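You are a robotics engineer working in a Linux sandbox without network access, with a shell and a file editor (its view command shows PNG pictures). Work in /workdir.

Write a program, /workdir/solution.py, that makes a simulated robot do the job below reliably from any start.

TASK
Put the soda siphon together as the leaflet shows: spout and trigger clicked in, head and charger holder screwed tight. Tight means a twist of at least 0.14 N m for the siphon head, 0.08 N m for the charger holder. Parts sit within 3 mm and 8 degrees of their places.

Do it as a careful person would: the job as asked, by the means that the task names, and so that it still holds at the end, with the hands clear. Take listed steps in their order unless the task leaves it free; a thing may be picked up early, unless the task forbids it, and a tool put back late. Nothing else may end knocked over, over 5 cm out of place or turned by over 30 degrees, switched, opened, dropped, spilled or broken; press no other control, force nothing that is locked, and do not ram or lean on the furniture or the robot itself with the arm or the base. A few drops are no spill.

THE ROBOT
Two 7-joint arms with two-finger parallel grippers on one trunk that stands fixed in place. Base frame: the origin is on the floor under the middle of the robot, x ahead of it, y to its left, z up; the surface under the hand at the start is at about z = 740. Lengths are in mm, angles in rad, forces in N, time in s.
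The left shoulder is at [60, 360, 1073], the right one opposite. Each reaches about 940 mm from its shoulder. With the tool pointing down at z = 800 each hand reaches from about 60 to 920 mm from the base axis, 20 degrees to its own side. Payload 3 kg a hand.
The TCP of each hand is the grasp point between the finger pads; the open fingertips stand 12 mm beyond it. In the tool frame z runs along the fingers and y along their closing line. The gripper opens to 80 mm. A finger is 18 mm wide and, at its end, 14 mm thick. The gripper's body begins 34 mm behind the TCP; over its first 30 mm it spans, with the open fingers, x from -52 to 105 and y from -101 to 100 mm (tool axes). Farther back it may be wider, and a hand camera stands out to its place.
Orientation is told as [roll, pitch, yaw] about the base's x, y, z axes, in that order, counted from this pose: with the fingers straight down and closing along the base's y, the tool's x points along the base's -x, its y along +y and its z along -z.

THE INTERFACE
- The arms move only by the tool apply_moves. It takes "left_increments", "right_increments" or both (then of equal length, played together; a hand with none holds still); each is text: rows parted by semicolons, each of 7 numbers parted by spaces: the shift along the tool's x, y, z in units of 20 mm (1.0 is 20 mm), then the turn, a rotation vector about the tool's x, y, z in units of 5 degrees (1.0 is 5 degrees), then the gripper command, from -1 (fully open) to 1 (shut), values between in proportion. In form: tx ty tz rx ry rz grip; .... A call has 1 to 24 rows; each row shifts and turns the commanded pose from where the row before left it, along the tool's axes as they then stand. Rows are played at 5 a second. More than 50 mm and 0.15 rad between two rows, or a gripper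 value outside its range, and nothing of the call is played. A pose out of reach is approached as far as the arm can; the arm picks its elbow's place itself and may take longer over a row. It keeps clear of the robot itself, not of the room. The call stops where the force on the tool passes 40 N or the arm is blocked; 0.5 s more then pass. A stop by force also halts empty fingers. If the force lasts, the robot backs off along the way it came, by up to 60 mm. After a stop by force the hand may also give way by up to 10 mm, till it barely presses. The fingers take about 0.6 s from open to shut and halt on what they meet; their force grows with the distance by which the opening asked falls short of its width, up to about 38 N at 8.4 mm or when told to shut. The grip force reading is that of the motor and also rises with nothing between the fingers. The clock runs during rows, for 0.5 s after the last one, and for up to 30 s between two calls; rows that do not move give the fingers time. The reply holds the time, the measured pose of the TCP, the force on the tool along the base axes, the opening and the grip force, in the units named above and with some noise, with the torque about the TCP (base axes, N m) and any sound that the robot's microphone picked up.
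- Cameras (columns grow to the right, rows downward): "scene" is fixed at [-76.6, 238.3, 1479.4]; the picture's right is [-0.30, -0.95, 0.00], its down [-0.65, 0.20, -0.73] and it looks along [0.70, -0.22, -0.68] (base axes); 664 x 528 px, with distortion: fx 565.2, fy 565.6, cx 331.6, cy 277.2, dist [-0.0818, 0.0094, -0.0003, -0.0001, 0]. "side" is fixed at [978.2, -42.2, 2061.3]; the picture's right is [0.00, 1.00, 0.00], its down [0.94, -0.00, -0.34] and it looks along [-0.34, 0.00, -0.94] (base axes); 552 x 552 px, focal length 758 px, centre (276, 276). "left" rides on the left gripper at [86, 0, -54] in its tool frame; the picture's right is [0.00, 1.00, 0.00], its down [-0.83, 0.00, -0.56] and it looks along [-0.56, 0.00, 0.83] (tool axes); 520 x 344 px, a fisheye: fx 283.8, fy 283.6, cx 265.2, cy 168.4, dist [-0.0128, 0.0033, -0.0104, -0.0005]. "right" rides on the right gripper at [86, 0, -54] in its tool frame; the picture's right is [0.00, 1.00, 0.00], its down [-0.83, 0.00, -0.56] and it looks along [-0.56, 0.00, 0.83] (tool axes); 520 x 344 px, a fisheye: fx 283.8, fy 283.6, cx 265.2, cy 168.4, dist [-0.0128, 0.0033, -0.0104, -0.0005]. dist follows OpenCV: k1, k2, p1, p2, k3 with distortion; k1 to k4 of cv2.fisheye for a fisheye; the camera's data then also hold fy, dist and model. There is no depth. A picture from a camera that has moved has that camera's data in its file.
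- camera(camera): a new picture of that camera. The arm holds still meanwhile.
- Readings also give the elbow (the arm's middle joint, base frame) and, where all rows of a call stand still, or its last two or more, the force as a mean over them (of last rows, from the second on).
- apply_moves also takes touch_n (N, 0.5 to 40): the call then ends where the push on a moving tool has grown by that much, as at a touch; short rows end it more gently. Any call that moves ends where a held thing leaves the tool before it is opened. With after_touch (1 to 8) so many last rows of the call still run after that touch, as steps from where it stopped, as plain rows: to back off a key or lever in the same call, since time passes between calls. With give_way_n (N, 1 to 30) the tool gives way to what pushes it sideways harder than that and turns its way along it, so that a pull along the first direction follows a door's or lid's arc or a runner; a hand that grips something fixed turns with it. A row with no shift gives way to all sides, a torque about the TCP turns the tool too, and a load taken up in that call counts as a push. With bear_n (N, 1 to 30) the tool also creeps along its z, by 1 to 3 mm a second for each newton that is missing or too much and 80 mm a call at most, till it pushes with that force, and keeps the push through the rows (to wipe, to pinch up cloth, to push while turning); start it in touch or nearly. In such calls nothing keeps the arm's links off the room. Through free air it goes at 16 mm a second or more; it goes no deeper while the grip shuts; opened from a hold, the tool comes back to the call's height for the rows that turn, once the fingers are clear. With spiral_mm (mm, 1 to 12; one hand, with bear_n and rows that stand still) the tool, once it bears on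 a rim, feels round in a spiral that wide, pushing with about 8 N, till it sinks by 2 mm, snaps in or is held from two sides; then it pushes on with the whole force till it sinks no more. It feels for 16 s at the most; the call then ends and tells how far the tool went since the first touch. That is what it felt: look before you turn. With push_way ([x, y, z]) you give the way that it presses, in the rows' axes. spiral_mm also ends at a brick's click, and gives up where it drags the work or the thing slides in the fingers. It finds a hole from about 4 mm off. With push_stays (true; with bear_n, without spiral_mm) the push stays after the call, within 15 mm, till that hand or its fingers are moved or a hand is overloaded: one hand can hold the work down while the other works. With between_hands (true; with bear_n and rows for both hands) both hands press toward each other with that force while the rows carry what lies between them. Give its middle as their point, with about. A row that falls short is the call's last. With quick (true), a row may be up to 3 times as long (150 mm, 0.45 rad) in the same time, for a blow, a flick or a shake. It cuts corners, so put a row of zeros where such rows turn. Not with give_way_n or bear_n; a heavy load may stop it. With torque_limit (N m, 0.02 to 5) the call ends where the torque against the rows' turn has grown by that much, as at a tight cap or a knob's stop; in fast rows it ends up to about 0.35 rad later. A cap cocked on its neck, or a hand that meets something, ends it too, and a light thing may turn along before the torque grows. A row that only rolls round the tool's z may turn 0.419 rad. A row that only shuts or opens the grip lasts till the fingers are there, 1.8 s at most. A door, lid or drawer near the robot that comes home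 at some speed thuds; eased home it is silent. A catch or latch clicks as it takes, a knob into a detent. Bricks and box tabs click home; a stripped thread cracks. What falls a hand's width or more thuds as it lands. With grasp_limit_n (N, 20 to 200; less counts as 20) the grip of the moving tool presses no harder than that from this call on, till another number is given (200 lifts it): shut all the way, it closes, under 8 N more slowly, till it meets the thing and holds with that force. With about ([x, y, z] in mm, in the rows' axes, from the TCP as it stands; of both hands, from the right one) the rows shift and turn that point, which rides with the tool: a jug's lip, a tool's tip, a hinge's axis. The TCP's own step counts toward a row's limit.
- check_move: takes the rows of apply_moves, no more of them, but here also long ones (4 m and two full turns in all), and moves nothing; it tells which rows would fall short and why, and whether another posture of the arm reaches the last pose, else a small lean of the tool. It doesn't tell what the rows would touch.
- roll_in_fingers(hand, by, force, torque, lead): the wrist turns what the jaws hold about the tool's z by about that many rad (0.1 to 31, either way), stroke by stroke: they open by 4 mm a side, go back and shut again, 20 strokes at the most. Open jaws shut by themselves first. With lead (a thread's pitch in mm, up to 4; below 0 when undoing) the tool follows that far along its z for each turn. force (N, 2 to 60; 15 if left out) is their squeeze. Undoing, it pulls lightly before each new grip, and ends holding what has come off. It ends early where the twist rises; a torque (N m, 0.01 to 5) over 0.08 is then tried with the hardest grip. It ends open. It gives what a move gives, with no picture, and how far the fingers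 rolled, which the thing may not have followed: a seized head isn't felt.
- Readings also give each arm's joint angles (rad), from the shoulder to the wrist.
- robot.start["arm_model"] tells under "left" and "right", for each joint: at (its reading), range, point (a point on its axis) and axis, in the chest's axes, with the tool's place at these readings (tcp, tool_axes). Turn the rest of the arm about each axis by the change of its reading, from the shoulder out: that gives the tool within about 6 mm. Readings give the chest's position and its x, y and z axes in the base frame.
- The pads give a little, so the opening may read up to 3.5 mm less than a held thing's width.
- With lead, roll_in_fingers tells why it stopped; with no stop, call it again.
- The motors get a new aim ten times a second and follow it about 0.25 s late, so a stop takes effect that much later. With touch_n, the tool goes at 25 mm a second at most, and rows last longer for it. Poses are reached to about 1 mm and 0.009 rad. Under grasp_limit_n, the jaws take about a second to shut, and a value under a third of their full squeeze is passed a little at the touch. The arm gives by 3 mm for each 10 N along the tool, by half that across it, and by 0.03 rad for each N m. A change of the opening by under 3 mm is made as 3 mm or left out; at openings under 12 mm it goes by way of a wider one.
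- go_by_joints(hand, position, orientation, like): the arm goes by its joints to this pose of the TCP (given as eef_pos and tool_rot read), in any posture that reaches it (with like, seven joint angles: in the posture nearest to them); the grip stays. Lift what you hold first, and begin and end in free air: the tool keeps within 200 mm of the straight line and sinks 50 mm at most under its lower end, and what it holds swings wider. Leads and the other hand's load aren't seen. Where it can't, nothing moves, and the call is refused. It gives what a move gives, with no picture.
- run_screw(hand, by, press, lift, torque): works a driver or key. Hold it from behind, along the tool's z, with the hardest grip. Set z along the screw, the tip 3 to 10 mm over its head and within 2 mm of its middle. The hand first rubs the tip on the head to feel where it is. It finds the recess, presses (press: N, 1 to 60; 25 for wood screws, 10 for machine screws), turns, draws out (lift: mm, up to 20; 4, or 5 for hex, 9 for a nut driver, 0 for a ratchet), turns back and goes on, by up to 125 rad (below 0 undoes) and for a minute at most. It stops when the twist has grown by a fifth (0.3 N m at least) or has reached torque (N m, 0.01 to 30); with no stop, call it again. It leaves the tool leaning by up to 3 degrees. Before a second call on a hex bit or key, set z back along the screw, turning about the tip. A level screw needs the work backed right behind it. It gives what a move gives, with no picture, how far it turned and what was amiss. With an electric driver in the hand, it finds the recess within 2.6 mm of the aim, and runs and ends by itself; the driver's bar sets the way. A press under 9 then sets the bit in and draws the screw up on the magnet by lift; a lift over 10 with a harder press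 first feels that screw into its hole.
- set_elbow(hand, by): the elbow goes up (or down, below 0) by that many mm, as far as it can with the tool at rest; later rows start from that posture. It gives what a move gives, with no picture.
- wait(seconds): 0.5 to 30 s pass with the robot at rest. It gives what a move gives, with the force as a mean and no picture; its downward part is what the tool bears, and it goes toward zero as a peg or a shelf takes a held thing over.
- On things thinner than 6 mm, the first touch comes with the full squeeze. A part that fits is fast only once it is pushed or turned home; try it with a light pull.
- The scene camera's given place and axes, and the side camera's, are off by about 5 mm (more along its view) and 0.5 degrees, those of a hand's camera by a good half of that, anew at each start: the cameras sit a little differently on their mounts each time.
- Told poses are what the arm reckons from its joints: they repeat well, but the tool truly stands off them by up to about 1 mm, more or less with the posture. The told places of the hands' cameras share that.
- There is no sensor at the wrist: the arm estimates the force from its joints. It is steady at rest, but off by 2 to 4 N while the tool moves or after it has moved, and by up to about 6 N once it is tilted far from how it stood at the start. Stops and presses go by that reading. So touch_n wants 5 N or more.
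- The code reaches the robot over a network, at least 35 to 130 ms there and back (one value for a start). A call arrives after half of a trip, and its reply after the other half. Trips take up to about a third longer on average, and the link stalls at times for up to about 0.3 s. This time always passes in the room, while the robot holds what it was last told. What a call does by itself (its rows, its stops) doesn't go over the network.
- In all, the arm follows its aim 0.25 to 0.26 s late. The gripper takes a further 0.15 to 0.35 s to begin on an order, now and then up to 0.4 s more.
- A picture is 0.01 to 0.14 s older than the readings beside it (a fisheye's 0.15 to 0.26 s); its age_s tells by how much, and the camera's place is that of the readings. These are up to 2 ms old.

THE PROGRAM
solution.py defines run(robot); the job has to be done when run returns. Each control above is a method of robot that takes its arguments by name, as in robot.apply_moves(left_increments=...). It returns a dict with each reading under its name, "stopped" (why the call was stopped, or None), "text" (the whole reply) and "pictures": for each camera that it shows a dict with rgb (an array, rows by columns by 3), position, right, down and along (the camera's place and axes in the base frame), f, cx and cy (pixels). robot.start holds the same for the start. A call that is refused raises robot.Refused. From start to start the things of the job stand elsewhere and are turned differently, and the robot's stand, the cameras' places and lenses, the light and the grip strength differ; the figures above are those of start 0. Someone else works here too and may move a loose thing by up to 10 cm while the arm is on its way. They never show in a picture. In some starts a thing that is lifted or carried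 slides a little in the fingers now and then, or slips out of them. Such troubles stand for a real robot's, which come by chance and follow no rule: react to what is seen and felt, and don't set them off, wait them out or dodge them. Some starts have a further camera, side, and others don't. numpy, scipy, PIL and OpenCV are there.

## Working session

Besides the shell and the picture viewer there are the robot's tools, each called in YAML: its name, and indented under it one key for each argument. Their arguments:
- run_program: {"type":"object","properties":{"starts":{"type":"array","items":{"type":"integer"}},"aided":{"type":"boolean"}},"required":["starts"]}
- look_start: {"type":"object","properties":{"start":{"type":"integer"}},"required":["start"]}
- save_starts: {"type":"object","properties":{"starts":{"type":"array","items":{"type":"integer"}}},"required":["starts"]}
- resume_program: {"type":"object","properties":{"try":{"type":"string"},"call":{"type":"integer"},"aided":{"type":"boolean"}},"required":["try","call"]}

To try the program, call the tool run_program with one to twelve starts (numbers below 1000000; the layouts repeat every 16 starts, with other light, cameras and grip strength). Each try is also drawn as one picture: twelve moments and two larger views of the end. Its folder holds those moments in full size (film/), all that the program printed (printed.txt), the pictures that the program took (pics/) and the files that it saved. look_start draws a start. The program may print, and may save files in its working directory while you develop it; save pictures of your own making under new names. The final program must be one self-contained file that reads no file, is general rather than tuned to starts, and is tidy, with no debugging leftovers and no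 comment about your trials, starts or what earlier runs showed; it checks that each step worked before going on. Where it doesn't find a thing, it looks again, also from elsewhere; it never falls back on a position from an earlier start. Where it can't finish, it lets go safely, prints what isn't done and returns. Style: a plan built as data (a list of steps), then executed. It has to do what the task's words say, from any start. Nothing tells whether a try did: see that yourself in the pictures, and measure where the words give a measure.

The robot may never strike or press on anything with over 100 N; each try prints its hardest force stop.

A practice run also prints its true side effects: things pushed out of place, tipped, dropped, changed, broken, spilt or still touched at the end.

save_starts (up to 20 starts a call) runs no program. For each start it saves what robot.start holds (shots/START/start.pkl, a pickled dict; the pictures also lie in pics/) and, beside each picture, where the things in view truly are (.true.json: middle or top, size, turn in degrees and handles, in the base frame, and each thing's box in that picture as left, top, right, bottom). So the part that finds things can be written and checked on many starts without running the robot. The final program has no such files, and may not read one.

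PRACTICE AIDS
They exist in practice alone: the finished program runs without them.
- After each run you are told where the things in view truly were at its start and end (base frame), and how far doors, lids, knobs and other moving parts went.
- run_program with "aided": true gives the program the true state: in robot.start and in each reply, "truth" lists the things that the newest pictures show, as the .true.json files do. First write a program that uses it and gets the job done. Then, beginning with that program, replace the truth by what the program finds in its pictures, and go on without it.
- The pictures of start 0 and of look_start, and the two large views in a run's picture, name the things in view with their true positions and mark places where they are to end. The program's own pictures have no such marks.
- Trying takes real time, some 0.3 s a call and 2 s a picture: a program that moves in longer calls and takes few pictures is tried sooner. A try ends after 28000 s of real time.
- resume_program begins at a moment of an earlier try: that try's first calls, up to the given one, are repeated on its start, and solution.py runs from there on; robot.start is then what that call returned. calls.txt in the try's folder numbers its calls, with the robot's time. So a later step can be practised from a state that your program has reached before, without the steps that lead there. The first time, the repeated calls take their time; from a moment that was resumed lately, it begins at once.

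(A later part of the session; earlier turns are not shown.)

```bash
cd /workdir && cat src/g_pilot.py src/h_scout.py
```

```text
# ---------------------------------------------------------------- what stands where, and ways round it

FAR = 25.0
HEADROOM = 335.0
TABLE_GUESS = 740.0


def gap_to(solids, balls, far=FAR):
    """The room between some solids and each set of balls, up to a far one."""
    flat = balls.reshape(-1, 4)
    gaps = np.full(len(flat), float(far))
    x, y, z, radius = np.ascontiguousarray(flat.T)
    for solid in solids:
        middle, extent = solid.frame[:3, 3], np.abs(solid.frame[:3, :3]) @ solid.half + far
        near = np.flatnonzero(z - radius < middle[2] + extent[2])
        near = near[(np.abs(x[near] - middle[0]) - radius[near] < extent[0])
                    & (np.abs(y[near] - middle[1]) - radius[near] < extent[1])]
        gaps[near] = np.minimum(gaps[near], solid.distance(flat[near, :3]) - radius[near])
    return gaps.reshape(balls.shape[:-1]).min(-1)


def ball_solids(balls):
    return [Solid(pose(ball[:3]), (ball[3],) * 3, True) for ball in balls]


@dataclass
class Scene:
    """What is known of the things on the table."""
    table: float = TABLE_GUESS
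    places: dict = field(default_factory=dict)
    away: set = field(default_factory=set)  # held or lost: their places are only where they were last
    siphon: list = field(default_factory=lambda: ["bottle"])
    clutter: list = field(default_factory=list)
    margin: float = 5.0  # kept round the clutter
    decoys: list = field(default_factory=list)

    def knows(self, name):
        return name in self.places and name not in self.away

    def group(self, name):
        return self.siphon if name in self.siphon else [name]

    def note(self, name, place):
        """Notes a thing's place; what is joined with it goes along."""
        if name in self.places:
            change = place @ inverse(self.places[name])
            self.places.update({other: change @ self.places[other] for other in self.group(name)})
        self.places[name] = place
        self.away.discard(name)

    def join(self, name, place):
        self.note(name, place)
        self.siphon.append(name)

    def lose(self, name, place):
        self.places[name] = place
        self.away.add(name)

    def doubt(self, name):
        """Notes that a thing may not be where it was taken to be."""
        self.away.add(name)
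        self.decoys.append((name, self.places[name][:3, 3]))

    def home(self, name):
        return self.places[JOINTS[name].host] @ JOINTS[name].home

    def once_joined(self, name):
        """The scene as it will be with one more part in the siphon."""
        return replace(self, places=self.places | {name: self.home(name)}, away=self.away - {name},
                       siphon=self.siphon + [name])

    def hulls(self, names):
        return [solid.moved(self.places[name]) for name in names if self.knows(name) for solid in SHAPES[name].hull]

    def cores(self, names):
        return [solid.moved(self.places[name]) for name in names if self.knows(name) for solid in SHAPES[name].core]

    def solids(self, without=()):
        return [solid.grown(self.margin) for solid in self.clutter] + self.hulls(set(self.places) - set(without))

    def blockers(self, name):
        """The big things that may hide a thing from a camera."""
        others = {"bottle", "block", "head"} - set(self.group(name))
        return self.clutter[:1] + [solid for solid in self.cores(others) if min(solid.half) > 5]

    def on_block(self, name, place):
        """Whether a part lies over the drying block's plate."""
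        if name in ("block", "bottle") or not self.knows("block"):
            return False
        points = carry(inverse(self.places["block"]) @ place, SHAPES[name].points)
        return bool(np.all(np.abs(points[:, :2]) < SHAPES["block"].size[:2] / 2 + 2, 1).any())

    def has_room(self, name, balls, without=()):
        """Whether a thing could fill some balls, for all else that is known."""
        others = set(self.places) - {*without, *self.group(name)}
        return name == "block" or gap_to(self.clutter[1:] + self.hulls(others), balls) > -3

    def may_be_at(self, name, place):
        """Whether there is room there, and the place has not been doubted twice."""
        doubts = sum(name == other and norm(place[:3, 3] - spot) < 8 for other, spot in self.decoys)
        balls = carry_balls([place], SHAPES[name].balls)[0]
        return doubts < 2 and self.has_room(name, balls, ["block"] * (name == "tube"))


@dataclass
class Route:
    """Poses from free air down to a goal, with the posture at the first."""
    hand: str
    poses: np.ndarray
    joints: np.ndarray
    index: int
    merit: float


def best_route(routes):
    return max(routes, key=lambda route: route.merit, default=None)


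def rider(opening, load=None):
    """Balls round a hand and its load; those of the hand's body keep some more distance."""
    balls = [HAND_BALLS + [0, 0, 0, 3], finger_balls(opening)]
    if load:
        balls.append(carry_balls([load.seat], SHAPES[load.name].balls)[0])
    return np.vstack(balls)


def hand_solids(tool, opening):
    return [solid.moved(tool) for solid in HAND_BODY + finger_solids(opening)]


class Pilot:
    """Plans and makes the arms' ways through free air."""

    def __init__(self, body, scene):
        self.body, self.scene = body, scene
        self.loads = dict.fromkeys(HANDS)
        self.parked = dict.fromkeys(HANDS, False)
        self.exits = {}  # poses by way of which hands have to leave where they are
        self.goals = {}  # the pose that each hand set out for last
        self.mishaps = []  # hands and their goals when something went wrong

    def imagining(self, scene):
        """A pilot that plans for another scene."""
        pilot = copy.copy(self)
        pilot.scene = scene
        return pilot

    def holder(self):
        """The hand that holds a part, if any does."""
        return next((hand for hand, load in self.loads.items() if load), None)

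    def dread(self, hand, tools):
        """A cost for each pose, by how often something went wrong at about that pose."""
        costs = np.zeros(tools.shape[:-2])
        for place in (place for other, place in self.mishaps if other == hand):
            alike = np.einsum("...ab,ab->...", tools[..., :3, :3], place[:3, :3]) > 2.8
            costs += 4 * (alike & (norm(tools[..., :3, 3] - place[:3, 3]) < 30))
        return costs

    def held_place(self, hand):
        return self.body.tool(hand) @ self.loads[hand].seat

    def hand_solids(self, hand):
        return hand_solids(self.body.tool(hand), self.body.opening(hand))

    def arm_solids(self, hand):
        """A whole arm as it stands."""
        load = self.loads[hand]
        held = [solid.moved(self.held_place(hand)) for solid in SHAPES[load.name].hull] if load else []
        return self.hand_solids(hand) + held + ball_solids(self.body.arms[hand].balls(self.body.joints(hand))[0])

    def lift_needed(self, tools, balls):
        """How far the poses have to rise until all that rides on them is well above everything on the table."""
        lowest = (tools[:, 2, :3] @ balls[:, :3].T - balls[:, 3]).min(1) + tools[:, 2, 3]
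        top = max([self.scene.table + HEADROOM] + [self.scene.places[name][2, 3] + SHAPES[name].size[2] + 70
                                                   for name in self.scene.siphon[1:]])
        return np.maximum(top - lowest, 0)

    def routes(self, hand, ways, balls, solids, costs=0.0, least=1.0, high_balls=None):
        """The usable ones of some ways (each a few poses), best first; each starts in free air."""
        ways, arm, solids = np.asarray(ways), self.body.arms[hand], solids + [self.body.arms[OTHER[hand]].foot]
        gates = raised(ways[:, 0], self.lift_needed(ways[:, 0], balls if high_balls is None else high_balls))
        ways = np.concatenate([arm.within_reach(gates)[:, None], ways], 1)
        gaps, margins, joints = np.full(len(ways), FAR), np.ones(len(ways)), np.zeros((len(ways), 7))
        left = np.flatnonzero((arm.stretch(ways.reshape(-1, 4, 4)).reshape(len(ways), -1) < FULL_STRETCH).all(1))
        for stage in range(ways.shape[1] - 1, -1, -1):
            for share in (0, 0.12, 0.3, 0.6) if stage else (0,):
                riding = carry_balls(ways[left, stage], balls)
                riding[..., :3] += share * (ways[left, stage - 1] - ways[left, stage])[:, None, :3, 3]
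                gaps[left] = np.minimum(gaps[left], gap_to(solids, riding))
                left = left[(gaps[left] > least) & ((riding[..., 2] - riding[..., 3]).min(1) > self.scene.table + 0.5)]
            if len(left) == 0:
                return []
            joints[left], ok = arm.solve(ways[left, stage], None if stage == ways.shape[1] - 1 else joints[left])
            margins[left] = np.minimum(margins[left], arm.margin(joints[left]))
            links = arm.balls(joints[left]) + [0, 0, 0, 5]
            gaps[left] = np.minimum(gaps[left], gap_to(solids, links))
            left = left[ok & (margins[left] > 0.04) & (gaps[left] > least)
                        & ((links[..., 2] - links[..., 3]).min(1) > self.scene.table)]
        merit = (2 * np.log(np.clip(gaps, 0.1, 15) / 15) + 2 * np.log(np.clip(margins, 0.01, 0.4) / 0.4)
                 - self.dread(hand, ways).max(1) - costs)
        return [Route(hand, ways[k], joints[k], k, merit[k]) for k in sorted(left, key=lambda k: -merit[k])]

    def check_load(self, hand):
        load = self.loads[hand]
        if load and self.body.opening(hand) < 2:
            self.scene.lose(load.name, self.held_place(hand))
            self.loads[hand] = None
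            raise Trouble(f"the {load.name} slipped out of the {hand} hand")

    def arrive(self, hand, stopped):
        """Checks the load after a move, and hands on why the move was stopped."""
        self.parked[hand] = False
        if stopped and self.loads[hand]:
            self.body.call("wait", seconds=0.8)
        self.check_load(hand)
        return stopped

    def feel(self, hand, targets, step, touch):
        """Goes slowly through the targets; tells whether it met something."""
        return bool(self.arrive(hand, self.body.follow(hand, targets, step, touch_n=touch)))

    def move(self, hand, targets, step=25.0, **options):
        if stopped := self.arrive(hand, self.body.follow(hand, targets, step, **options)):
            raise Trouble(f"the {hand} hand was stopped: {stopped}")

    def aim(self, hand, point, target):
        """Brings a point of the tool's frame to a target, making up for what the arm falls short."""
        for _ in range(3):
            miss = target - carry(self.body.tool(hand), point)
            if norm(miss[:2]) < 0.6 and abs(miss[2]) < 1:
                break
            self.move(hand, [pose(miss - unit(miss) * min(norm(miss) / 2, 0.5)) @ self.body.tool(hand)])

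    def ease(self, hand):
        """Takes back a downward push."""
        for _ in range(3):
            if (push := self.body.force(hand)[2]) < 5:
                break
            self.move(hand, [raised(self.body.tool(hand), 0.35 * push)], 4)

    def rise(self, hand):
        if hand in self.exits:
            self.move(hand, [self.exits.pop(hand)])
        here = self.body.tool(hand)[None]
        lift = self.lift_needed(here, rider(self.body.opening(hand), self.loads[hand]))[0]
        if lift > 5:
            self.move(hand, self.body.arms[hand].within_reach([raised(here[0], lift * k / 3) for k in (1, 2, 3)]), 30)

    def swing(self, hand, target, joints, splits=1):
        """Goes through free air to a pose in a posture; in two halves, if the whole way is refused."""
        self.rise(hand)
        try:
            stopped = self.body.swing(hand, target, joints)
        except Refusal:
            if not splits:
                raise
            arm, halfway = self.body.arms[hand], (self.body.joints(hand) + joints) / 2
            tools = arm.tools(halfway)
            tools = arm.within_reach(raised(tools, self.lift_needed(tools, rider(WIDEST, self.loads[hand]))))
            self.swing(hand, tools[0], arm.solve(tools, halfway)[0][0], splits - 1)
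            self.swing(hand, target, joints, splits - 1)
            return
        if self.arrive(hand, stopped):
            raise Trouble(f"the {hand} arm was stopped: {stopped}")

    def park(self, hand):
        if not self.parked[hand]:
            arm = self.body.arms[hand]
            target = pose(arm.shoulder + [240, np.sign(arm.shoulder[1]) * 160, 180], TOOL_DOWN)
            self.swing(hand, target, arm.solve([target])[0][0], 2)
            self.parked[hand] = True

    def enter(self, route, stages=1):
        """Swings to the route's start and goes down its first stages."""
        self.goals[route.hand] = route.poses[-1]
        self.swing(route.hand, route.poses[0], route.joints)
        self.move(route.hand, route.poses[1:1 + stages])
        if norm((self.body.tool(route.hand) - route.poses[stages])[:3, 3]) > 12:
            raise Trouble(f"the {route.hand} arm falls short")

    def back_off(self, hand, distance=55.0):
        self.move(hand, [self.body.tool(hand) @ shift(z=-distance)], 15)


# ---------------------------------------------------------------- looking for things and at them

# Sights of the left hand, mirrored for the right: x of the spot looked at, the view's heading, its lean.
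SWEEP = [(350, 0, 10), (560, 0, 35), (820, -15, 38), (760, -70, 22), (560, -90, 35), (360, -130, 28),
         (480, 180, 25), (420, 70, 25), (720, 35, 25)]
OVERVIEW = (260, 40, -160)
SEARCH_ORDER = ("bottle", "tube", "head", "holder", "sleeve", "seal", "trigger", "spout", "charger")


class Scout:
    """Finds and measures the things with the hand cameras."""

    def __init__(self, pilot):
        self.pilot, self.body, self.scene = pilot, pilot.body, pilot.scene
        self.middle = np.array([580.0, 0.0, 0.0])
        self.sightings = {}
        self.ground = None

    def tour(self, hand, sights, height=400.0):
        """Pictures of the table from free air; a sight is x, y, heading and lean."""
        self.pilot.park(OTHER[hand])
        arm, views = self.body.arms[hand], []
        if not self.pilot.loads[hand]:
            self.pilot.rise(hand)
            self.body.jaws(hand, WIDEST)
        for x, y, way, lean in sights:
            spot, way = np.array([x, y, self.scene.table]), heading(way)
            tool = camera_at(spot + height * (Z - way * np.tan(np.radians(lean))), spot, way)[None]
            tool = raised(tool, self.pilot.lift_needed(tool, rider(WIDEST, self.pilot.loads[hand])))
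            tool = arm.within_reach(tool)
            joints, ok = arm.solve(tool)
            if ok[0] and arm.margin(joints)[0] > 0.05:
                try:
                    self.pilot.swing(hand, tool[0], joints[0], 0)
                except Refusal:
                    continue
                views.append(self.body.look(hand))
        return views

    def sweep(self):
        return [view for hand, side in zip(HANDS, (1, -1))
                for view in self.tour(hand, [(x, self.middle[1], side * way, lean) for x, way, lean in SWEEP])]

    def look_round(self, spot):
        hand = min(HANDS, key=lambda h: norm(self.body.arms[h].shoulder - spot) + 200 * bool(self.pilot.loads[h]))
        outward = bearing(spot - self.body.arms[hand].shoulder)
        return self.tour(hand, [(*spot[:2], outward + way, lean)
                                for way, lean in ((-120, 20), (-55, 25), (0, 12), (0, 35), (55, 25), (120, 20))])

    def survey(self):
        """Finds the bottle, looks the table over round it, calibrates the cameras and finds all things."""
        views = []
        for hand, side in zip(HANDS, (1, -1)):
            views += self.tour(hand, [(520, side * y, 0, 15) for y in OVERVIEW], 520)
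            bottle = find("bottle", [Z], views, self.scene, self.middle, 650)
            if bottle.score > FOUND:
                self.middle[1] = bottle.place[1, 3]
                break
        views = self.sweep()
        self.body.mounts, offsets, spots = calibrate(views)
        views = [view.recalibrated(self.body.mounts[view.hand], offsets[view.hand]) for view in views]
        self.body.offsets = {hand: self.body.offsets[hand] + offsets[hand] for hand in HANDS}
        self.map(views, spots)

    def map(self, views, spots):
        self.scene.clutter = find_leaflet(spots, self.scene.table)
        for name in SEARCH_ORDER:
            self.spot(name, views, self.middle, 450, [USUAL_RESTS[name]])
        if not self.scene.knows("bottle"):
            raise Trouble("the bottle is nowhere to be seen")
        rises = [fit(SHAPES[name], place, self.sightings[name], (2, 2, 4, 0, 0, 0), 3.0,
                     self.scene.blockers(name)).place[2, 3] - place[2, 3]
                 for name, place in self.scene.places.items() if not self.scene.on_block(name, place)]
        self.scene.table += np.median(rises)
        self.scene.places = {name: raised(place, np.median(rises)) for name, place in self.scene.places.items()}
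        self.ground = np.vstack([carry(place, SHAPES[name].middle)[:2] for name, place in self.scene.places.items()])

    def spot(self, name, views, middle, radius, rests, dropped=False):
        """Looks for a thing in some views; rests are sets of sides that may be up."""
        fits = []
        if name == "tube" and self.spot("block", views, middle, radius, [[Z]]):
            place, blockers = self.scene.places["block"] @ TUBE_HOLE, self.scene.blockers(name)
            near = nearest_views(views, carry(place, SHAPES[name].middle), blockers)
            if self.scene.may_be_at(name, place):
                fits.append(fit(SHAPES[name], place, near, (2, 2, 1, 1, 1, 0), 3.0, blockers))
        if best_of(fits).score < FOUND:
            fits += [find(name, ups, views, self.scene, middle, radius) for ups in rests]
        if dropped and (near := nearest_views(views, self.scene.home(name)[:3, 3], [])):
            fits.append(judged(name, self.measure(name, self.scene.home(name), near), near, self.screens([name])))
        found = best_of(fits)
        if found.score < FOUND:
            return False
        self.scene.note(name, found.place)
        self.sightings[name] = nearest_views(views, carry(found.place, SHAPES[name].middle), self.scene.blockers(name))
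        return True

    def need(self, name):
        """Looks for a lost thing: round where it was last, then over the whole table."""
        if self.scene.knows(name):
            return
        rests = [USUAL_RESTS[name]] + [[up] for up in FALLEN_RESTS[name]]
        last = carry(self.scene.places[name], SHAPES[name].middle) if name in self.scene.places else None
        dropped = last is not None and name in JOINTS and norm((last - self.scene.home(name)[:3, 3])[:2]) < 100
        if not (last is not None and self.spot(name, self.look_round(last), last, 220, rests, dropped)
                or self.spot(name, self.sweep(), self.middle, 550, rests)):
            raise Trouble(f"the {name} is nowhere to be seen")
        if name == "bottle" and "head" in self.scene.siphon:
            self.follow_siphon(self.sightings[name], range(0, 360, 10))

    def confirm(self, name, hand):
        """Measures a loose part from close above; gives its place if that is much as it was known."""
        view, shape, place = self.body.look(hand), SHAPES[name], self.scene.places[name]
        spread, blockers = freedom(name, place, self.scene), self.scene.blockers(name)
        found = best_of(fit(shape, start, [view], spread, 6.0, blockers)
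                        for start in [place] + [place @ twin for twin in TWINS.get(name, [])])
        if found.score < FOUND:
            self.scene.doubt(name)
            raise Trouble(f"the {name} is not where it was")
        found = fit(shape, found.place, [view] + self.sightings[name], spread, 2.0, blockers)
        self.scene.note(name, found.place)
        if norm(carry(found.place, shape.points) - carry(place, shape.points)).max() > 12:
            self.sightings[name] = []
            raise Trouble(f"the {name} lies otherwise than it did")
        return found.place

    def screens(self, without=()):
        """The hands, their loads and the siphon, as far as they hide other things."""
        solids = self.scene.cores(set(self.scene.siphon) - set(without))
        for hand, load in self.pilot.loads.items():
            solids += self.pilot.hand_solids(hand)
            if load and load.name not in without:
                solids += [solid.moved(self.pilot.held_place(hand)) for solid in SHAPES[load.name].core]
        return solids

    def follow_load(self, hand, views):
        """Measures how a part sits between the fingers, where it may have slid or swung."""
        load, tool = self.pilot.loads[hand], self.body.tool(hand)
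        starts = [tool @ turn(Y, angle) @ load.seat for angle in sorted(range(-40, 41, 5), key=abs)]
        found = track(SHAPES[load.name], starts, lattice((-14, 0, -14), (14, 0, 14), 2) @ tool[:3, :3].T, views,
                      (2, 0.6, 2, 1.5, 4, 1.5), self.screens([load.name]), tool)
        if found.score < FOUND:
            raise Trouble(f"the {load.name} cannot be made out in the {hand} hand")
        load.grip = replace(load.grip, pose=inverse(found.place) @ tool)

    def follow_siphon(self, views, spins=(0, -12, 12, -24, 24)):
        """Measures where the siphon stands and, once it has its head, how it is turned."""
        if "head" in self.scene.siphon:
            name, spread = "head", (2, 2, 0.5, 0, 0, 4)
            spins = [*spins, 180] if self.scene.siphon[-1] == "head" else spins
        else:
            name, spread, spins = "bottle", (2, 2, 0, 0, 0, 0), [0]
        place = self.scene.places[name]
        found = track(SHAPES[name], [place @ turn(Z, spin) for spin in spins], lattice((-16, -16, 0), (16, 16, 0), 2),
                      views, spread, self.screens([name]), place)
        if found.score < FOUND:
            self.scene.away.add("bottle")
            raise Trouble("the siphon is not where it was")
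        self.scene.note(name, found.place)
        self.scene.places["bottle"][2, 3] = self.scene.table

    def measure(self, name, place, views):
        """Fits a part that should sit in the siphon at about a place, but may stand high or lean."""
        shape, blockers = SHAPES[name], self.screens([name])
        starts = [place] + [place @ turn(heading(way), 18) for way in range(0, 360, 45)]
        found = track(shape, starts, lattice((-6, -6, -2), (6, 6, 14), 2), views, (2, 2, 3, 4, 4, 3 * (name not in ROUND)),
                      blockers)
        looks_like_its_seat = name == "seal"
        return judged(name, found, views, blockers) if looks_like_its_seat else found

    def watch(self, hand, point, tools):
        """Posts the other hand where its camera sees a point from the side, clear of some poses of this one."""
        opening = self.body.opening(hand)
        busy = self.pilot.arm_solids(hand) + [solid for tool in tools for solid in hand_solids(tool, opening)]
        screens = self.scene.hulls(self.scene.siphon) + self.pilot.hand_solids(hand) + self.scene.clutter[:1]
        screens = [solid for solid in screens if solid.distance(point) > 0]
        ways, costs = [], []
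        for distance, dip, way in itertools.product((190, 230, 280, 340), (12, 25, 38, 50), range(0, 360, 15)):
            sight = heading(way) * np.cos(np.radians(dip)) - Z * np.sin(np.radians(dip))
            eye = point - distance * sight
            if not any(solid.hides(point[None], eye)[0] for solid in screens):
                tool = camera_at(eye, point, Z)
                ways.append([pose(-60 * heading(way)) @ tool, tool])
                costs.append(distance / 40 + 3 * (dip > 40) + 4 * (1 - abs(sight @ tools[0][:3, 1])))
        solids = self.scene.solids() + [solid.grown(15) for solid in busy]
        route = best_route(self.pilot.routes(OTHER[hand], ways, rider(WIDEST), solids, np.array(costs)) if ways else [])
        if not route:
            raise Trouble(f"the {OTHER[hand]} hand finds no place to watch from")
        self.body.jaws(route.hand, WIDEST)
        self.pilot.enter(route, 2)
        self.pilot.exits[route.hand] = route.poses[1]

    def both_look(self, hand):
        return [self.body.look(hand), self.body.look(OTHER[hand])]
```

```bash
cd /workdir && cat src/i_porter.py
```

```text
# ---------------------------------------------------------------- grips, and getting a part into the right one

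HOVER = 65.0
HANDOVER_COST, DETOUR_COST = 6.0, 22.0


@cache
def usual_grips(name):
    """All grips at the part's pinches with which a hand fits round it."""
    found, kinds = [], itertools.count()
    for pinch in PINCHES[name]:
        balls = np.vstack([HAND_BALLS, finger_balls(pinch.width + CLEARANCE) - [0, 0, 20, 0],
                           *(finger_balls(pinch.width + 2) + [error, 0, 0, 0] for error in (-2, 2))])
        sides = (1,) if name in ROUND else (1, -1)
        for (rank, (x, z)), side, tilt in itertools.product(enumerate(pinch.pads), sides, range(-180, 180, 15)):
            axes = axes_zy(X if pinch.line[2] else -Z, side * pinch.line)
            frame = pose(pinch.point, axes) @ turn(Y, tilt) @ shift(-x, 0, -z)
            if gap_to(SHAPES[name].hull, carry_balls([frame], balls))[0] > 0:
                kind, final = next(kinds), abs(tilt) <= pinch.lean
                found += [Grip(turn(Z, spin) @ frame, pinch.width, kind, 0.5 * rank + final * abs(tilt) / 20, final)
                          for spin in (range(0, 360, 15) if name in ROUND else [0])]
    return found


def squeeze(balls, tools):
    """For each tool: where between its fingers some balls lie, how wide they are, and whether they would be held."""
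    x, y, z, radius = np.moveaxis(carry_balls(inverse(tools), balls), -1, 0)
    between_pads = (np.abs(x) < 8) & (np.abs(z) < 10)
    near_fingers = (np.abs(x) < 9.5 + radius) & (z < FINGERTIP + 1 + radius)
    contacts, held, rows = [], True, np.arange(len(tools))
    for side in (-1, 1):
        first = np.where(between_pads, side * y + radius, -np.inf).argmax(1)
        reach = np.where(near_fingers, side * y + radius, -WIDEST).max(1)
        contacts.append(np.array([x[rows, first], side * reach, z[rows, first]]))
        held &= between_pads[rows, first] & (reach - (side * y + radius)[rows, first] < 3)
    dx, width, dz = contacts[1] - contacts[0]
    opposed = (np.hypot(dx, dz) < 2 + 0.25 * width) & (np.abs(contacts)[:, 0].max(0) < 6)
    turns_along = width < 16
    return contacts[0][1] + width / 2, width, held & (opposed | turns_along)


def makeshift_grips(name, place, arms, count=600000):
    """Grips at random spots, good only for moving a part that no usual grip gets at."""
    random, balls = np.random.default_rng(0), carry_balls([place], SHAPES[name].balls)[0]
    tools = np.tile(pose(balls[:, :3].mean(0)), (count, 1, 1))
    angles = random.uniform((0, -55, -8), (360, 55, 8), (count, 3))
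    tools[:, :3, :3] = TOOL_DOWN @ Rotation.from_euler("ZYX", angles, degrees=True).as_matrix()
    in_reach = np.min([arm.stretch(tools) for arm in arms], 0) < FULL_STRETCH + 25
    tools = random.choice(tools[in_reach], count) if in_reach.any() else tools
    pads = random.uniform((-8, 0, 3), (8, 0, 10), (count, 3))
    tools[:, :3, 3] = random.choice(balls[:, :3], count) - np.einsum("nab,nb->na", tools[:, :3, :3], pads)
    lowest = tools[:, 2, 3] + FINGERTIP * tools[:, 2, 2] - 8 * np.abs(tools[:, 2, 0]) - 20 * np.abs(tools[:, 2, 1])
    tools = tools[lowest > (balls[:, 2] - balls[:, 3]).min() + 1]
    tools = tools[np.min([arm.stretch(tools) for arm in arms], 0) < FULL_STRETCH][:2000000 // len(balls)]
    middles, widths, held = squeeze(balls, tools)
    held &= widths > 0.85 * min(pinch.width for pinch in PINCHES[name])
    tools[:, :3, 3] += middles[:, None] * tools[:, :3, 1]
    tools, widths = inverse(place) @ tools[held][:3000], 4 * np.ceil(widths[held][:3000] / 4)
    found = []
    for width in np.unique(widths[widths < WIDEST - CLEARANCE]):
        alike = tools[widths == width]
        gaps = gap_to(SHAPES[name].hull, carry_balls(alike, rider(width + CLEARANCE)), 2)
        found += [Grip(tool, width, cost=2 + width / 8, firm=False) for tool in alike[gaps > 1]]
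    return found


@dataclass
class Pick:
    """A way to take a part up, rated together with all that has to follow."""
    route: Route = None
    grip: Grip = None
    merit: float = -np.inf


class Prospects:
    """Rates the grips on one part by how well it can be put in from them, as things stand."""

    def __init__(self, pilot, name):
        self.pilot, self.scene, self.name = pilot, pilot.scene, name
        self.ways, self.merits = {}, {}

    def floors(self, tools, width):
        """For tools that hold the part at its place: how far above it the fingers or the part itself stop."""
        joint, solids = JOINTS[self.name], self.scene.hulls(self.scene.siphon)
        fingers = carry_balls(tools, np.vstack([finger_balls(width), finger_balls(width + CLEARANCE)]))
        floors = np.full(len(tools), np.nan)
        for height in np.arange(joint.rest, joint.loose + 0.1, 0.5):
            left = np.flatnonzero(np.isnan(floors))
            floors[left[gap_to(solids, fingers[left] + [0, 0, height, 0], 1) > 0.45]] = height
        return floors

    def way_in(self, hand, grip):
        """The best route on which a hand can put the part in with a grip."""
        name, home = self.name, self.scene.home(self.name)
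        homes = np.array([home @ turn(Z, spin) for spin in ([0] if name in SOCKETS else range(0, 360, 15))])
        floors = self.floors(homes @ grip.pose, grip.width)
        if not (usable := np.isfinite(floors)).any():
            return None
        tools, floors = homes[usable] @ grip.pose, floors[usable]
        # The head's sockets are to lie across the way to the farther shoulder, within both arms' reach.
        farther = max((home[:3, 3] - arm.shoulder for arm in self.pilot.body.arms.values()), key=norm)
        costs = 4 * np.abs(homes[usable, :3, 0] @ unit(farther)) * (name == "head") * (norm(farther) > 650)
        ways = np.stack([raised(tools, JOINTS[name].clear + 22), raised(tools, floors)], 1)
        return best_route(self.pilot.routes(hand, ways, rider(grip.span), self.scene.solids([name]), costs, 0.4,
                                            rider(grip.span, Load(name, grip))))

    def worth(self, hand, grip):
        if (hand, grip.kind) not in self.ways:
            self.ways[hand, grip.kind] = self.way_in(hand, grip) if grip.final else None
        return route.merit if (route := self.ways[hand, grip.kind]) else -np.inf

    def takeover(self, giver, given, least):
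        """The best grip with which the other hand can take the part over, if its merit is more than the least."""
        choice = [grip for grip in usual_grips(self.name) if grip.final]
        balls = rider(choice[0].span)
        solids = hand_solids(given.pose, given.width) + hand_solids(given.pose, given.span)[len(HAND_BODY):]
        gaps = gap_to(solids, carry_balls([grip.pose for grip in choice], np.vstack([balls, balls - [0, 0, 30, 0]])), 6)
        bounds = [(2 * np.log(gap / 6) - grip.cost - HANDOVER_COST, grip)
                  for grip, gap in zip(choice, gaps) if gap > 2]
        taken = None
        for bound, grip in sorted(bounds, key=lambda pair: -pair[0]):
            if bound > least and (merit := bound + self.worth(OTHER[giver], grip)) > least:
                taken, least = grip, merit
        return taken, least

    def sequel(self, hand, grip, least=-np.inf):
        """What best follows a grip: the other hand's grip if it is to take over, and the merit."""
        merit = max(self.worth(hand, grip), least)
        return self.takeover(hand, grip, merit) if grip.firm and merit < -HANDOVER_COST else (None, merit)

    def ways_to(self, hand, place, grips):
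        """Routes to the part at a place, each with its grip."""
        grips = [grip for grip in grips if (up := place[2, :3] @ grip.pose[:3, :3])[2] < -0.6 and abs(up[1]) < 0.45]
        for width in {grip.width for grip in grips}:
            choice = [grip for grip in grips if grip.width == width]
            tools = place @ np.array([grip.pose for grip in choice])
            costs = np.degrees(np.arccos(np.minimum(-tools[:, 2, 2], 1))) / 20 + 8 * np.abs(tools[:, 2, 1])
            for route in self.pilot.routes(hand, np.stack([tools @ shift(z=-HOVER), tools], 1), rider(width + CLEARANCE),
                                           self.scene.solids([self.name]), costs + [grip.cost for grip in choice], 0.5):
                yield route, choice[route.index]

    def best_pick(self, place, grips):
        best = Pick()
        hopes = [Pick(route, grip, route.merit - HANDOVER_COST * (not grip.final))
                 for hand in HANDS for route, grip in self.ways_to(hand, place, grips)]
        for hope in sorted(hopes, key=lambda hope: -hope.merit):
            if hope.merit > best.merit:
                if (key := (hope.route.hand, hope.grip.kind)) not in self.merits:
                    self.merits[key] = self.sequel(hope.route.hand, hope.grip, -DETOUR_COST)[1]
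                if hope.route.merit + self.merits[key] > best.merit:
                    best = replace(hope, merit=hope.route.merit + self.merits[key])
        return best


class Porter:
    """Takes parts up, passes them from hand to hand and sets them down."""

    def __init__(self, scout):
        self.scout, self.pilot, self.body, self.scene = scout, scout.pilot, scout.body, scout.scene

    def any_pick(self, name):
        """The safest way to take a part up only to move it; close by the clutter if there is no other."""
        place = self.scene.places[name]
        grips = usual_grips(name) + makeshift_grips(name, place, self.body.arms.values())
        for scene in (self.scene, replace(self.scene, margin=-5)):
            prospects = Prospects(self.pilot.imagining(scene), name)
            if ways := [way for hand in HANDS for way in prospects.ways_to(hand, place, grips)]:
                return Pick(*max(ways, key=lambda way: way[0].merit))
        return Pick()

    def plan_pick(self, prospects):
        name = prospects.name
        pick = prospects.best_pick(self.scene.places[name], usual_grips(name))
        if pick.merit < -DETOUR_COST:
            pick = self.any_pick(name)
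        if not pick.route:
            self.scene.doubt(name)
            raise Trouble(f"no hand can get at the {name}")
        return pick

    def shut(self, hand, name, grip):
        """Shuts the fingers; tells whether they have met something of the grip's width."""
        self.body.jaws(hand, 0, grasp_limit_n=GENTLE.get(name, 200))
        return max(2, grip.firm * (grip.width - 4.5)) < self.body.opening(hand) < grip.width + 3

    def reach_to(self, hand, target):
        """Brings open fingers round a part, along their own direction."""
        near = target @ shift(z=-18)
        met = self.pilot.feel(hand, [near], 10, 10)
        if not met:
            self.pilot.aim(hand, (0, 0, 0), near[:3, 3])
            met = self.pilot.feel(hand, [target], 3, 7)
        if norm(self.body.tool(hand)[:3, 3] - target[:3, 3]) > (2.5 if met else 5):
            self.pilot.back_off(hand, 40)
            raise Trouble(f"the {hand} hand {'met something' if met else 'fell short'} on its way to a grip")

    def take(self, name, pick):
        hand, grip = pick.route.hand, pick.grip
        self.pilot.park(OTHER[hand])
        self.body.asked[hand] = grip.span
        self.pilot.enter(pick.route)
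        target = self.scout.confirm(name, hand) @ grip.pose
        self.reach_to(hand, target)
        if not self.shut(hand, name, grip):
            self.body.jaws(hand, grip.span + 6)
            self.pilot.back_off(hand)
            raise Trouble(f"the {hand} hand missed the {name}")
        self.pilot.loads[hand] = Load(name, grip)
        self.scene.away.add(name)
        self.pilot.move(hand, [raised(target, 45)], 10)

    def let_go(self, hand):
        load, place = self.pilot.loads[hand], self.pilot.held_place(hand)
        self.pilot.loads[hand] = None
        self.scene.lose(load.name, place)
        self.body.jaws(hand, self.body.opening(hand) + CLEARANCE + 2)
        self.pilot.back_off(hand)

    def meeting(self, giver, taken):
        """The poses and postures in which one hand holds a part out and the other stands ready for it."""
        arms, taker, side = self.body.arms, OTHER[giver], np.sign(self.body.arms[giver].shoulder[1])
        spot = (470, np.clip(self.scout.ground[:, 1].mean(), -120, 200), self.scene.table + 450)
        parts = np.tile(pose(spot), (3000, 1, 1))
        parts[:, :3, :3] = Rotation.random(len(parts), np.random.default_rng(1)).as_matrix()
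        gives, takes = parts @ self.pilot.loads[giver].grip.pose, parts @ taken.pose
        keep = ((side * gives[:, 1, 2] < -0.3) & (side * takes[:, 1, 2] > 0.3)
                & (np.maximum(gives[:, 2, 2], takes[:, 2, 2]) < 0.2))
        if not keep.any():
            raise Trouble("the hands cannot meet")
        gives, takes = gives[keep], takes[keep]
        readies = takes @ shift(z=-130)
        (give_joints, ok_a), (ready_joints, ok_b) = arms[giver].solve(gives), arms[taker].solve(readies)
        take_joints, ok_c = arms[taker].solve(takes, ready_joints)
        margins = np.min([arms[giver].margin(give_joints), arms[taker].margin(ready_joints),
                          arms[taker].margin(take_joints)], 0)
        merit = (np.minimum(margins, 0.5) - 0.3 * np.abs(gives[:, 2, 2] - takes[:, 2, 2])
                 - 0.2 * (np.abs(gives[:, 0, 2]) + np.abs(takes[:, 0, 2]))
                 - self.pilot.dread(giver, gives) - self.pilot.dread(taker, readies))
        for k in sorted(np.flatnonzero(ok_a & ok_b & ok_c & (margins > 0.15)), key=lambda k: -merit[k]):
            giving, taking = arms[giver].balls(give_joints[k])[0], arms[taker].balls(take_joints[k])[0]
            if gap_to(ball_solids(giving), taking) > 20 and gap_to(self.scene.solids(), np.vstack([giving, taking])) > 20:
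                return gives[k], give_joints[k], readies[k], ready_joints[k]
        raise Trouble("the hands cannot meet")

    def hand_over(self, giver, taken):
        taker, load = OTHER[giver], self.pilot.loads[giver]
        give, give_joints, ready, ready_joints = self.meeting(giver, taken)
        self.pilot.goals = {giver: give, taker: ready}
        self.pilot.park(taker)
        self.pilot.swing(giver, give, give_joints)
        self.pilot.swing(taker, ready, ready_joints)
        self.pilot.exits[taker] = ready
        self.body.asked[taker] = taken.span
        self.pilot.move(taker, [ready @ shift(z=130 - HOVER)])
        self.scout.follow_load(giver, self.scout.both_look(giver))
        target = self.pilot.held_place(giver) @ taken.pose
        if gap_to(self.pilot.hand_solids(giver), carry_balls([target], rider(taken.span))[0]) < 0.5:
            raise Trouble(f"the {load.name} leaves no room for the {taker} hand")
        self.reach_to(taker, target)
        if not self.shut(taker, load.name, taken):
            self.body.jaws(taker, taken.span)
            raise Trouble(f"the {taker} hand missed the {load.name}")
        del self.pilot.exits[taker]
        self.pilot.loads.update({taker: Load(load.name, taken), giver: None})
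        self.body.jaws(giver, load.grip.span)
        self.pilot.back_off(giver, 110)
        self.pilot.park(giver)

    def free_spots(self):
        """Places among the things, and so on the table, with room round them; the handiest first."""
        ground = self.scout.ground
        spots = lattice(ground.min(0), ground.max(0), 12)
        sides = ConvexHull(ground).equations
        spots = spots[(spots @ sides[:, :2].T + sides[:, 2]).max(1) < 0]
        spots = np.column_stack([spots, np.full(len(spots), self.scene.table)])
        low, high = (np.min([solid.distance(spots + height * Z) for solid in self.scene.solids()], 0)
                     for height in (5, 110))
        reach = np.max([norm((spots - arm.shoulder)[:, :2]) for arm in self.body.arms.values()], 0)
        merit = np.minimum(low, 70) + 0.5 * np.minimum(high, 130) - 0.25 * np.maximum(reach - 720, 0)
        chosen = []
        for k in np.argsort(-merit):
            if low[k] > 25 and all(norm(spots[k] - other) > 40 for other in chosen):
                chosen.append(spots[k])
        return chosen

    @staticmethod
    def stance(load, balls):
        """The tool's pose that stands a part on the plane z = 0, in the rest that suits its grip best."""
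        stances = []
        for rank, ups in enumerate((USUAL_RESTS[load.name], FALLEN_RESTS[load.name], [Z])):
            for up, spin in itertools.product(ups, range(0, 360, 15) if load.name in ROUND else [0]):
                tool = SHAPES[load.name].resting(up) @ turn(Z, spin) @ load.grip.pose
                lift = 1 - (balls[:, :3] @ tool[2, :3] - balls[:, 3]).min() - tool[2, 3]
                cost = 4 * rank + lift + tool[2, 2] + 100 * max(tool[2, 2] + 0.6, 0)
                stances.append((cost, raised(tool, lift)))
        return min(stances, key=lambda stance: stance[0])[1]

    def plan_drop(self, hand, prospects):
        """A route to a free place at which the hand's part can be taken up well again."""
        load = self.pilot.loads[hand]
        balls = rider(load.grip.span + 2, load)
        stance, options = self.stance(load, balls), []
        for spot in self.free_spots()[:8]:
            tools = np.array([pose(spot) @ turn(Z, yaw) @ stance for yaw in range(0, 360, 30)])
            for route in self.pilot.routes(hand, np.stack([raised(tools, 30), tools], 1), balls, self.scene.solids(),
                                           least=4)[:6]:
                pick = prospects.best_pick(route.poses[-1] @ load.seat, usual_grips(load.name))
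                options.append(replace(route, merit=route.merit + max(pick.merit, -50)))
                if options[-1].merit > -HANDOVER_COST - 4 - 0.25 * len(options):
                    return best_route(options)
        if not options:
            raise Trouble(f"there is no place to set the {load.name} down")
        return best_route(options)

    def set_down(self, hand, prospects=None):
        name = self.pilot.loads[hand].name
        route = self.plan_drop(hand, prospects or Prospects(self.pilot, name))
        self.pilot.park(OTHER[hand])
        self.pilot.enter(route)
        self.pilot.feel(hand, [raised(route.poses[-1], -2)], 3, 6)
        self.let_go(hand)
        self.scout.need(name)

    def fetch(self, name):
        """Gets a part into a grip in which it can be put in; gives the route on which it is."""
        for _ in range(9):
            prospects, hand = Prospects(self.pilot, name), self.pilot.holder()
            if not hand:
                self.scout.need(name)
                self.take(name, self.plan_pick(prospects))
                continue
            grip = self.pilot.loads[hand].grip
            taken, merit = prospects.sequel(hand, grip)
            if taken:
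                self.hand_over(hand, taken)
            elif np.isfinite(merit):
                return prospects.ways[hand, grip.kind]
            else:
                self.set_down(hand, prospects)
        raise Trouble(f"the {name} cannot be brought into a good grip")

    def make_handy(self, name):
        """Moves a part to a better place if it would be hard to get at once the head is on."""
        later = Prospects(self.pilot.imagining(self.scene.once_joined("head")), name)
        if not self.pilot.holder():
            self.scout.need(name)
            handy = later.best_pick(self.scene.places[name], usual_grips(name)).merit > -DETOUR_COST
            if handy or not (pick := self.any_pick(name)).route:
                return
            self.take(name, pick)
        self.set_down(self.pilot.holder(), later)
```

```bash
cd /workdir && cat src/j_fitter.py
```

```text
# ---------------------------------------------------------------- putting parts in, and screwing them tight

FEELERS = [np.zeros(3)] * 2 + [0.9 * heading(way) for way in (0, 180, 90, 270)]
SNAP_PUSHES = (8, 12, 16, 22, 28)
RUNNING_PUSH, TIGHTENING_PUSH = 15, 29  # the push keeps the bottle from turning along
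STOP_TWIST, STOPS_WHEN_TIGHT = 0.25, 3
LAST_DEGREES = 60.0
MOST_OFF, MOST_ASKEW = 2.5, 7.0


def top_grips(name, place, height):
    """Poses of a tool that points down a part's axis."""
    return np.array([place @ shift(z=height) @ turn(Z, spin) @ pose(axes=axes_zy(-Z, X))
                     for spin in range(0, 360, 20 if name in ROUND else 180)])


@dataclass
class Misfit:
    """How far a part is above its place, how far beside it, and by how many degrees it is askew."""
    above: float
    beside: float
    askew: float

    def within(self, height):
        return self.above < height and self.beside < MOST_OFF and self.askew < MOST_ASKEW

    def __str__(self):
        return f"{self.above:.1f} mm high, {self.beside:.1f} mm aside and {self.askew:.0f} degrees askew"


class Fitter:
    """Joins the parts to the siphon."""

    def __init__(self, porter):
        self.porter, self.scout, self.pilot = porter, porter.scout, porter.pilot
        self.body, self.scene = porter.body, porter.scene
        self.turned = dict.fromkeys(JOINTS, 0.0)

    def survey(self):
        self.scout.survey()

    def make_handy(self, name):
        self.porter.make_handy(name)

    def home_like(self, name, place):
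        """A part's place in the siphon, turned as the part is now unless it is keyed."""
        home = self.scene.home(name)
        return home if name in SOCKETS else home @ turn(Z, bearing((inverse(home) @ place)[:3, 0]))

    def misfit(self, name, place):
        home = self.home_like(name, place)
        off = carry(inverse(home), place[:3, 3])
        return Misfit(off[2], norm(off[:2]), np.degrees(norm(rotation_between(home, place))))

    def align(self, hand, planned):
        """Measures the held part and the siphon; gives the tool's pose for the part's place, and its floor."""
        views, load = self.scout.both_look(hand), self.pilot.loads[hand]
        self.pilot.check_load(hand)
        self.scout.follow_load(hand, views)
        self.scout.follow_siphon(views)
        tool = self.home_like(load.name, self.pilot.held_place(hand)) @ load.grip.pose
        floor = Prospects(self.pilot, load.name).floors(tool[None], load.grip.width)[0]
        if np.isnan(floor) or norm(rotation_between(tool, planned)) > 0.2 or norm((tool - planned)[:2, 3]) > 15:
            raise Trouble(f"the {load.name} or the siphon has shifted")
        return tool, floor

    def push(self, hand, force, rows=4):
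        down = self.body.tool(hand)[:3, :3].T @ -Z
        return self.pilot.arrive(hand, self.body.rest(hand, rows, bear_n=force, push_way=down.tolist()))

    def sink(self, hand, target, step):
        """Lowers a held part, with a light push where it catches; tells whether it got down."""
        for _ in range(2):
            met = self.pilot.feel(hand, [target], step, 5)
            if met and (self.body.tool(hand) - target)[2, 3] > 1.5:
                self.push(hand, 6, 3)
                self.pilot.ease(hand)
            if (self.body.tool(hand) - target)[2, 3] < 1.5:
                return True
        return False

    def lower(self, hand, tool, floor):
        """Takes a held part past the rim in its way, down toward its floor; tells whether it got well in."""
        load = self.pilot.loads[hand]
        rim, tip = JOINTS[load.name].rim, carry(load.seat, SHAPES[load.name].points[:, 2].min() * Z)
        ready = raised(tool, max(rim, floor) + 2.5)
        self.pilot.move(hand, [ready], 3)
        self.pilot.aim(hand, tip, carry(ready, tip))
        if self.sink(hand, raised(tool, max(rim - 5, floor)), 1.5) and rim - 5 > floor:
            self.sink(hand, raised(tool, floor), 4)
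        return (self.body.tool(hand) - tool)[2, 3] < np.clip(rim - 3, floor + 1.5, floor + 5)

    def clicked(self):
        return any("snap" in sound for sound in self.body.sounds)

    def snap(self, hand):
        for force in SNAP_PUSHES:
            if self.clicked() or self.push(hand, force):
                break
        self.pilot.ease(hand)

    def insert(self, name):
        """Fetches a part, lowers it into its place and lets go; tells with which hand."""
        route = self.porter.fetch(name)
        hand, joint = route.hand, JOINTS[name]
        self.pilot.park(OTHER[hand])
        self.pilot.enter(route)
        self.scout.watch(hand, carry(self.scene.home(name), (joint.clear + 0.15 * SHAPES[name].size[2]) * Z), route.poses[1:])
        tool, floor = self.align(hand, route.poses[-1])
        self.pilot.move(hand, [raised(tool, joint.clear + 14), raised(tool, joint.clear + 7)], 6)
        if joint.rim < joint.clear and not self.sink(hand, raised(tool, joint.rim + 7), 4):
            raise Trouble(f"the {name} catches on its way down")
        self.body.sounds.clear()
        for feeler in FEELERS:
            tool, floor = self.align(hand, tool)
            if self.lower(hand, pose(feeler) @ tool, floor):
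                if name in SOCKETS:
                    self.snap(hand)
                self.porter.let_go(hand)
                return hand
            self.pilot.move(hand, [raised(tool, joint.rim + 7)], 4)
        raise Trouble(f"the {name} does not go in")

    def hover(self, tools, balls, solids):
        """Brings a hand over the best of some poses on the siphon."""
        ways = np.stack([raised(tools, 45), tools], 1)
        route = best_route(route for hand in HANDS for route in self.pilot.routes(hand, ways, balls, solids))
        if not route:
            raise Trouble("no hand can get over the siphon")
        self.pilot.park(OTHER[route.hand])
        self.pilot.enter(route)
        return route

    def visit(self, name):
        """Posts one hand's shut fingers over a part in the siphon, and the other hand beside it."""
        place = self.home_like(name, self.scene.places[name])
        top = TENON + 5 if name in SOCKETS else SHAPES[name].size[2]
        route = self.hover(top_grips(name, place, top + FINGERTIP + 14), rider(0), self.scene.solids([name]))
        self.body.jaws(route.hand, 0)
        self.scout.watch(route.hand, carry(place, top * Z), [route.poses[1], raised(route.poses[2], -14)])
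        return route

    def press(self, name):
        """Pushes a part home with the fingertips; tells with which hand."""
        route = self.visit(name)
        self.pilot.feel(route.hand, [route.poses[2], raised(route.poses[2], -16)], 3, 5)
        self.push(route.hand, JOINTS[name].press, 6)
        self.pilot.move(route.hand, [route.poses[1]], 10)
        return route.hand

    def inspect(self, name, hand, height):
        """Measures a part that should sit in the siphon, at some height over its place."""
        views = self.scout.both_look(hand)
        self.scout.follow_siphon(views)
        place = raised(self.home_like(name, self.scene.places[name]), height)
        found = self.scout.measure(name, place, views)
        if found.score < FOUND:
            self.scene.lose(name, raised(place, self.scene.table - place[2, 3]))
            raise Trouble(f"the {name} is not to be seen in its place")
        self.scene.lose(name, found.place)
        self.scout.sightings[name] = []
        return self.misfit(name, found.place)

    def lies_at_home(self, name):
        return name in self.scene.places and norm((self.scene.places[name] - self.scene.home(name))[:3, 3]) < 30

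    def put_in(self, name):
        self.scout.need("bottle")
        joint, unsure = JOINTS[name], not self.scene.knows(name) and not self.pilot.holder()
        if unsure and not self.lies_at_home(name):
            self.scout.need(name)
        hand = self.visit(name).hand if unsure and self.lies_at_home(name) else self.insert(name)
        height = joint.rest if joint.pitch else 0
        for presses in range(3):
            misfit = self.inspect(name, hand, height)
            fast = name not in SOCKETS or self.clicked() or presses == 2
            if misfit.within(height + MOST_OFF) and fast:
                self.scene.join(name, raised(self.home_like(name, self.scene.places[name]), height))
                return
            if not joint.press or misfit.beside > 6 or presses == 2:
                break
            hand = self.press(name)
        if name not in SOCKETS or not self.clicked():
            self.scene.away.discard(name)
        raise Trouble(f"the {name} sits {misfit}")

    def twist(self, hand, name, degrees, step, push):
        """Turns a gripped part on; tells whether the twist grew."""
        before = self.body.tool(hand)
        stopped = self.body.roll(hand, degrees, step, bear_n=push, torque_limit=STOP_TWIST)
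        turned = np.degrees(rotation_between(before, self.body.tool(hand))[2])
        self.turned[name] += turned
        self.scene.places[name] = self.scene.places[name] @ turn(Z, -turned) @ shift(z=-JOINTS[name].pitch * turned / 360)
        if stopped and "torque" not in stopped:
            raise Trouble(f"the {hand} hand was stopped: {stopped}")
        return bool(stopped)

    def stroke(self, hand, name):
        """Turns a gripped part as far as the wrist goes; tells whether it has come tight."""
        joint, stops = JOINTS[name], 0
        while (room := self.body.arms[hand].roll_room(self.body.joints(hand))[1] - 20) > 10:
            to_go = 360 * joint.rest / joint.pitch - self.turned[name]
            if stops:
                stiff = self.twist(hand, name, 20, 2, TIGHTENING_PUSH)
            elif to_go > LAST_DEGREES + 10:
                stiff = self.twist(hand, name, min(room, to_go - LAST_DEGREES, 165), 22.5, RUNNING_PUSH)
            else:
                stiff = self.twist(hand, name, min(room, 90), 4, TIGHTENING_PUSH)
            stops = stops + 1 if stiff else stops if to_go < 20 else 0
            if stops == STOPS_WHEN_TIGHT:
                return True
        return False

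    def screw(self, name):
        self.scout.need("bottle")
        joint, pinch = JOINTS[name], PINCHES[name][0]
        grip, height = Grip(np.eye(4), pinch.width), pinch.point[2] + 2
        swept = carry_balls([turn(Z, spin) for spin in range(0, 360, 30)], HAND_BALLS).reshape(-1, 4)
        hand = self.hover(top_grips(name, self.scene.places[name], height),
                          np.vstack([swept, finger_balls(grip.span + 3)]), self.scene.solids([name])).hand
        self.body.jaws(hand, grip.span + 3)
        tight = False
        while not tight:
            if self.turned[name] > 360 * (joint.rest / joint.pitch + 1):
                raise Trouble(f"the {name} does not come tight")
            self.scout.follow_siphon([self.body.look(hand)])
            room = self.body.arms[hand].roll_room(self.body.joints(hand))[0]
            tools = top_grips(name, self.scene.places[name], height)
            backs = [bearing((inverse(tool) @ self.body.tool(hand))[:3, 0]) % 360 for tool in tools]
            self.body.roll(hand, -max(back - 360 * (back > room) for back in backs))
            self.porter.reach_to(hand, min(tools, key=lambda tool: norm(rotation_between(tool, self.body.tool(hand)))))
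            try:
                if not self.porter.shut(hand, name, grip):
                    raise Trouble(f"the {hand} hand missed the {name}")
                tight = self.stroke(hand, name)
            finally:
                self.pilot.ease(hand)
                self.body.jaws(hand, grip.span + 3)
                self.pilot.back_off(hand, 45)
        self.scout.watch(hand, self.scene.places[name][:3, 3] + 15 * Z, [self.body.tool(hand)])
        views = self.scout.both_look(hand)
        self.scout.follow_siphon(views)
        misfit = self.misfit(name, self.scout.measure(name, self.scene.places[name], views).place)
        if not misfit.within(MOST_OFF):
            raise Trouble(f"the {name} is stiff but sits {misfit}")
        self.scene.places[name] = self.home_like(name, self.scene.places[name])

    def start_afresh(self):
        self.pilot.goals, self.pilot.mishaps = {}, []
        self.body.sounds.clear()

    def withdraw(self):
        """Takes both hands up into free air, a watching one first."""
        for hand in sorted(HANDS, key=lambda hand: hand not in self.pilot.exits):
            self.pilot.rise(hand)

    def recover(self, new_grip):
        """Gets the hands out of where something went wrong, and makes them shun what they were after."""
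        self.pilot.mishaps += self.pilot.goals.items()
        self.pilot.goals = {}
        self.withdraw()
        if new_grip and (hand := self.pilot.holder()):
            self.porter.set_down(hand)

    def clear_away(self):
        self.withdraw()
        if hand := self.pilot.holder():
            self.porter.set_down(hand)
        for hand in HANDS:
            self.pilot.park(hand)
```

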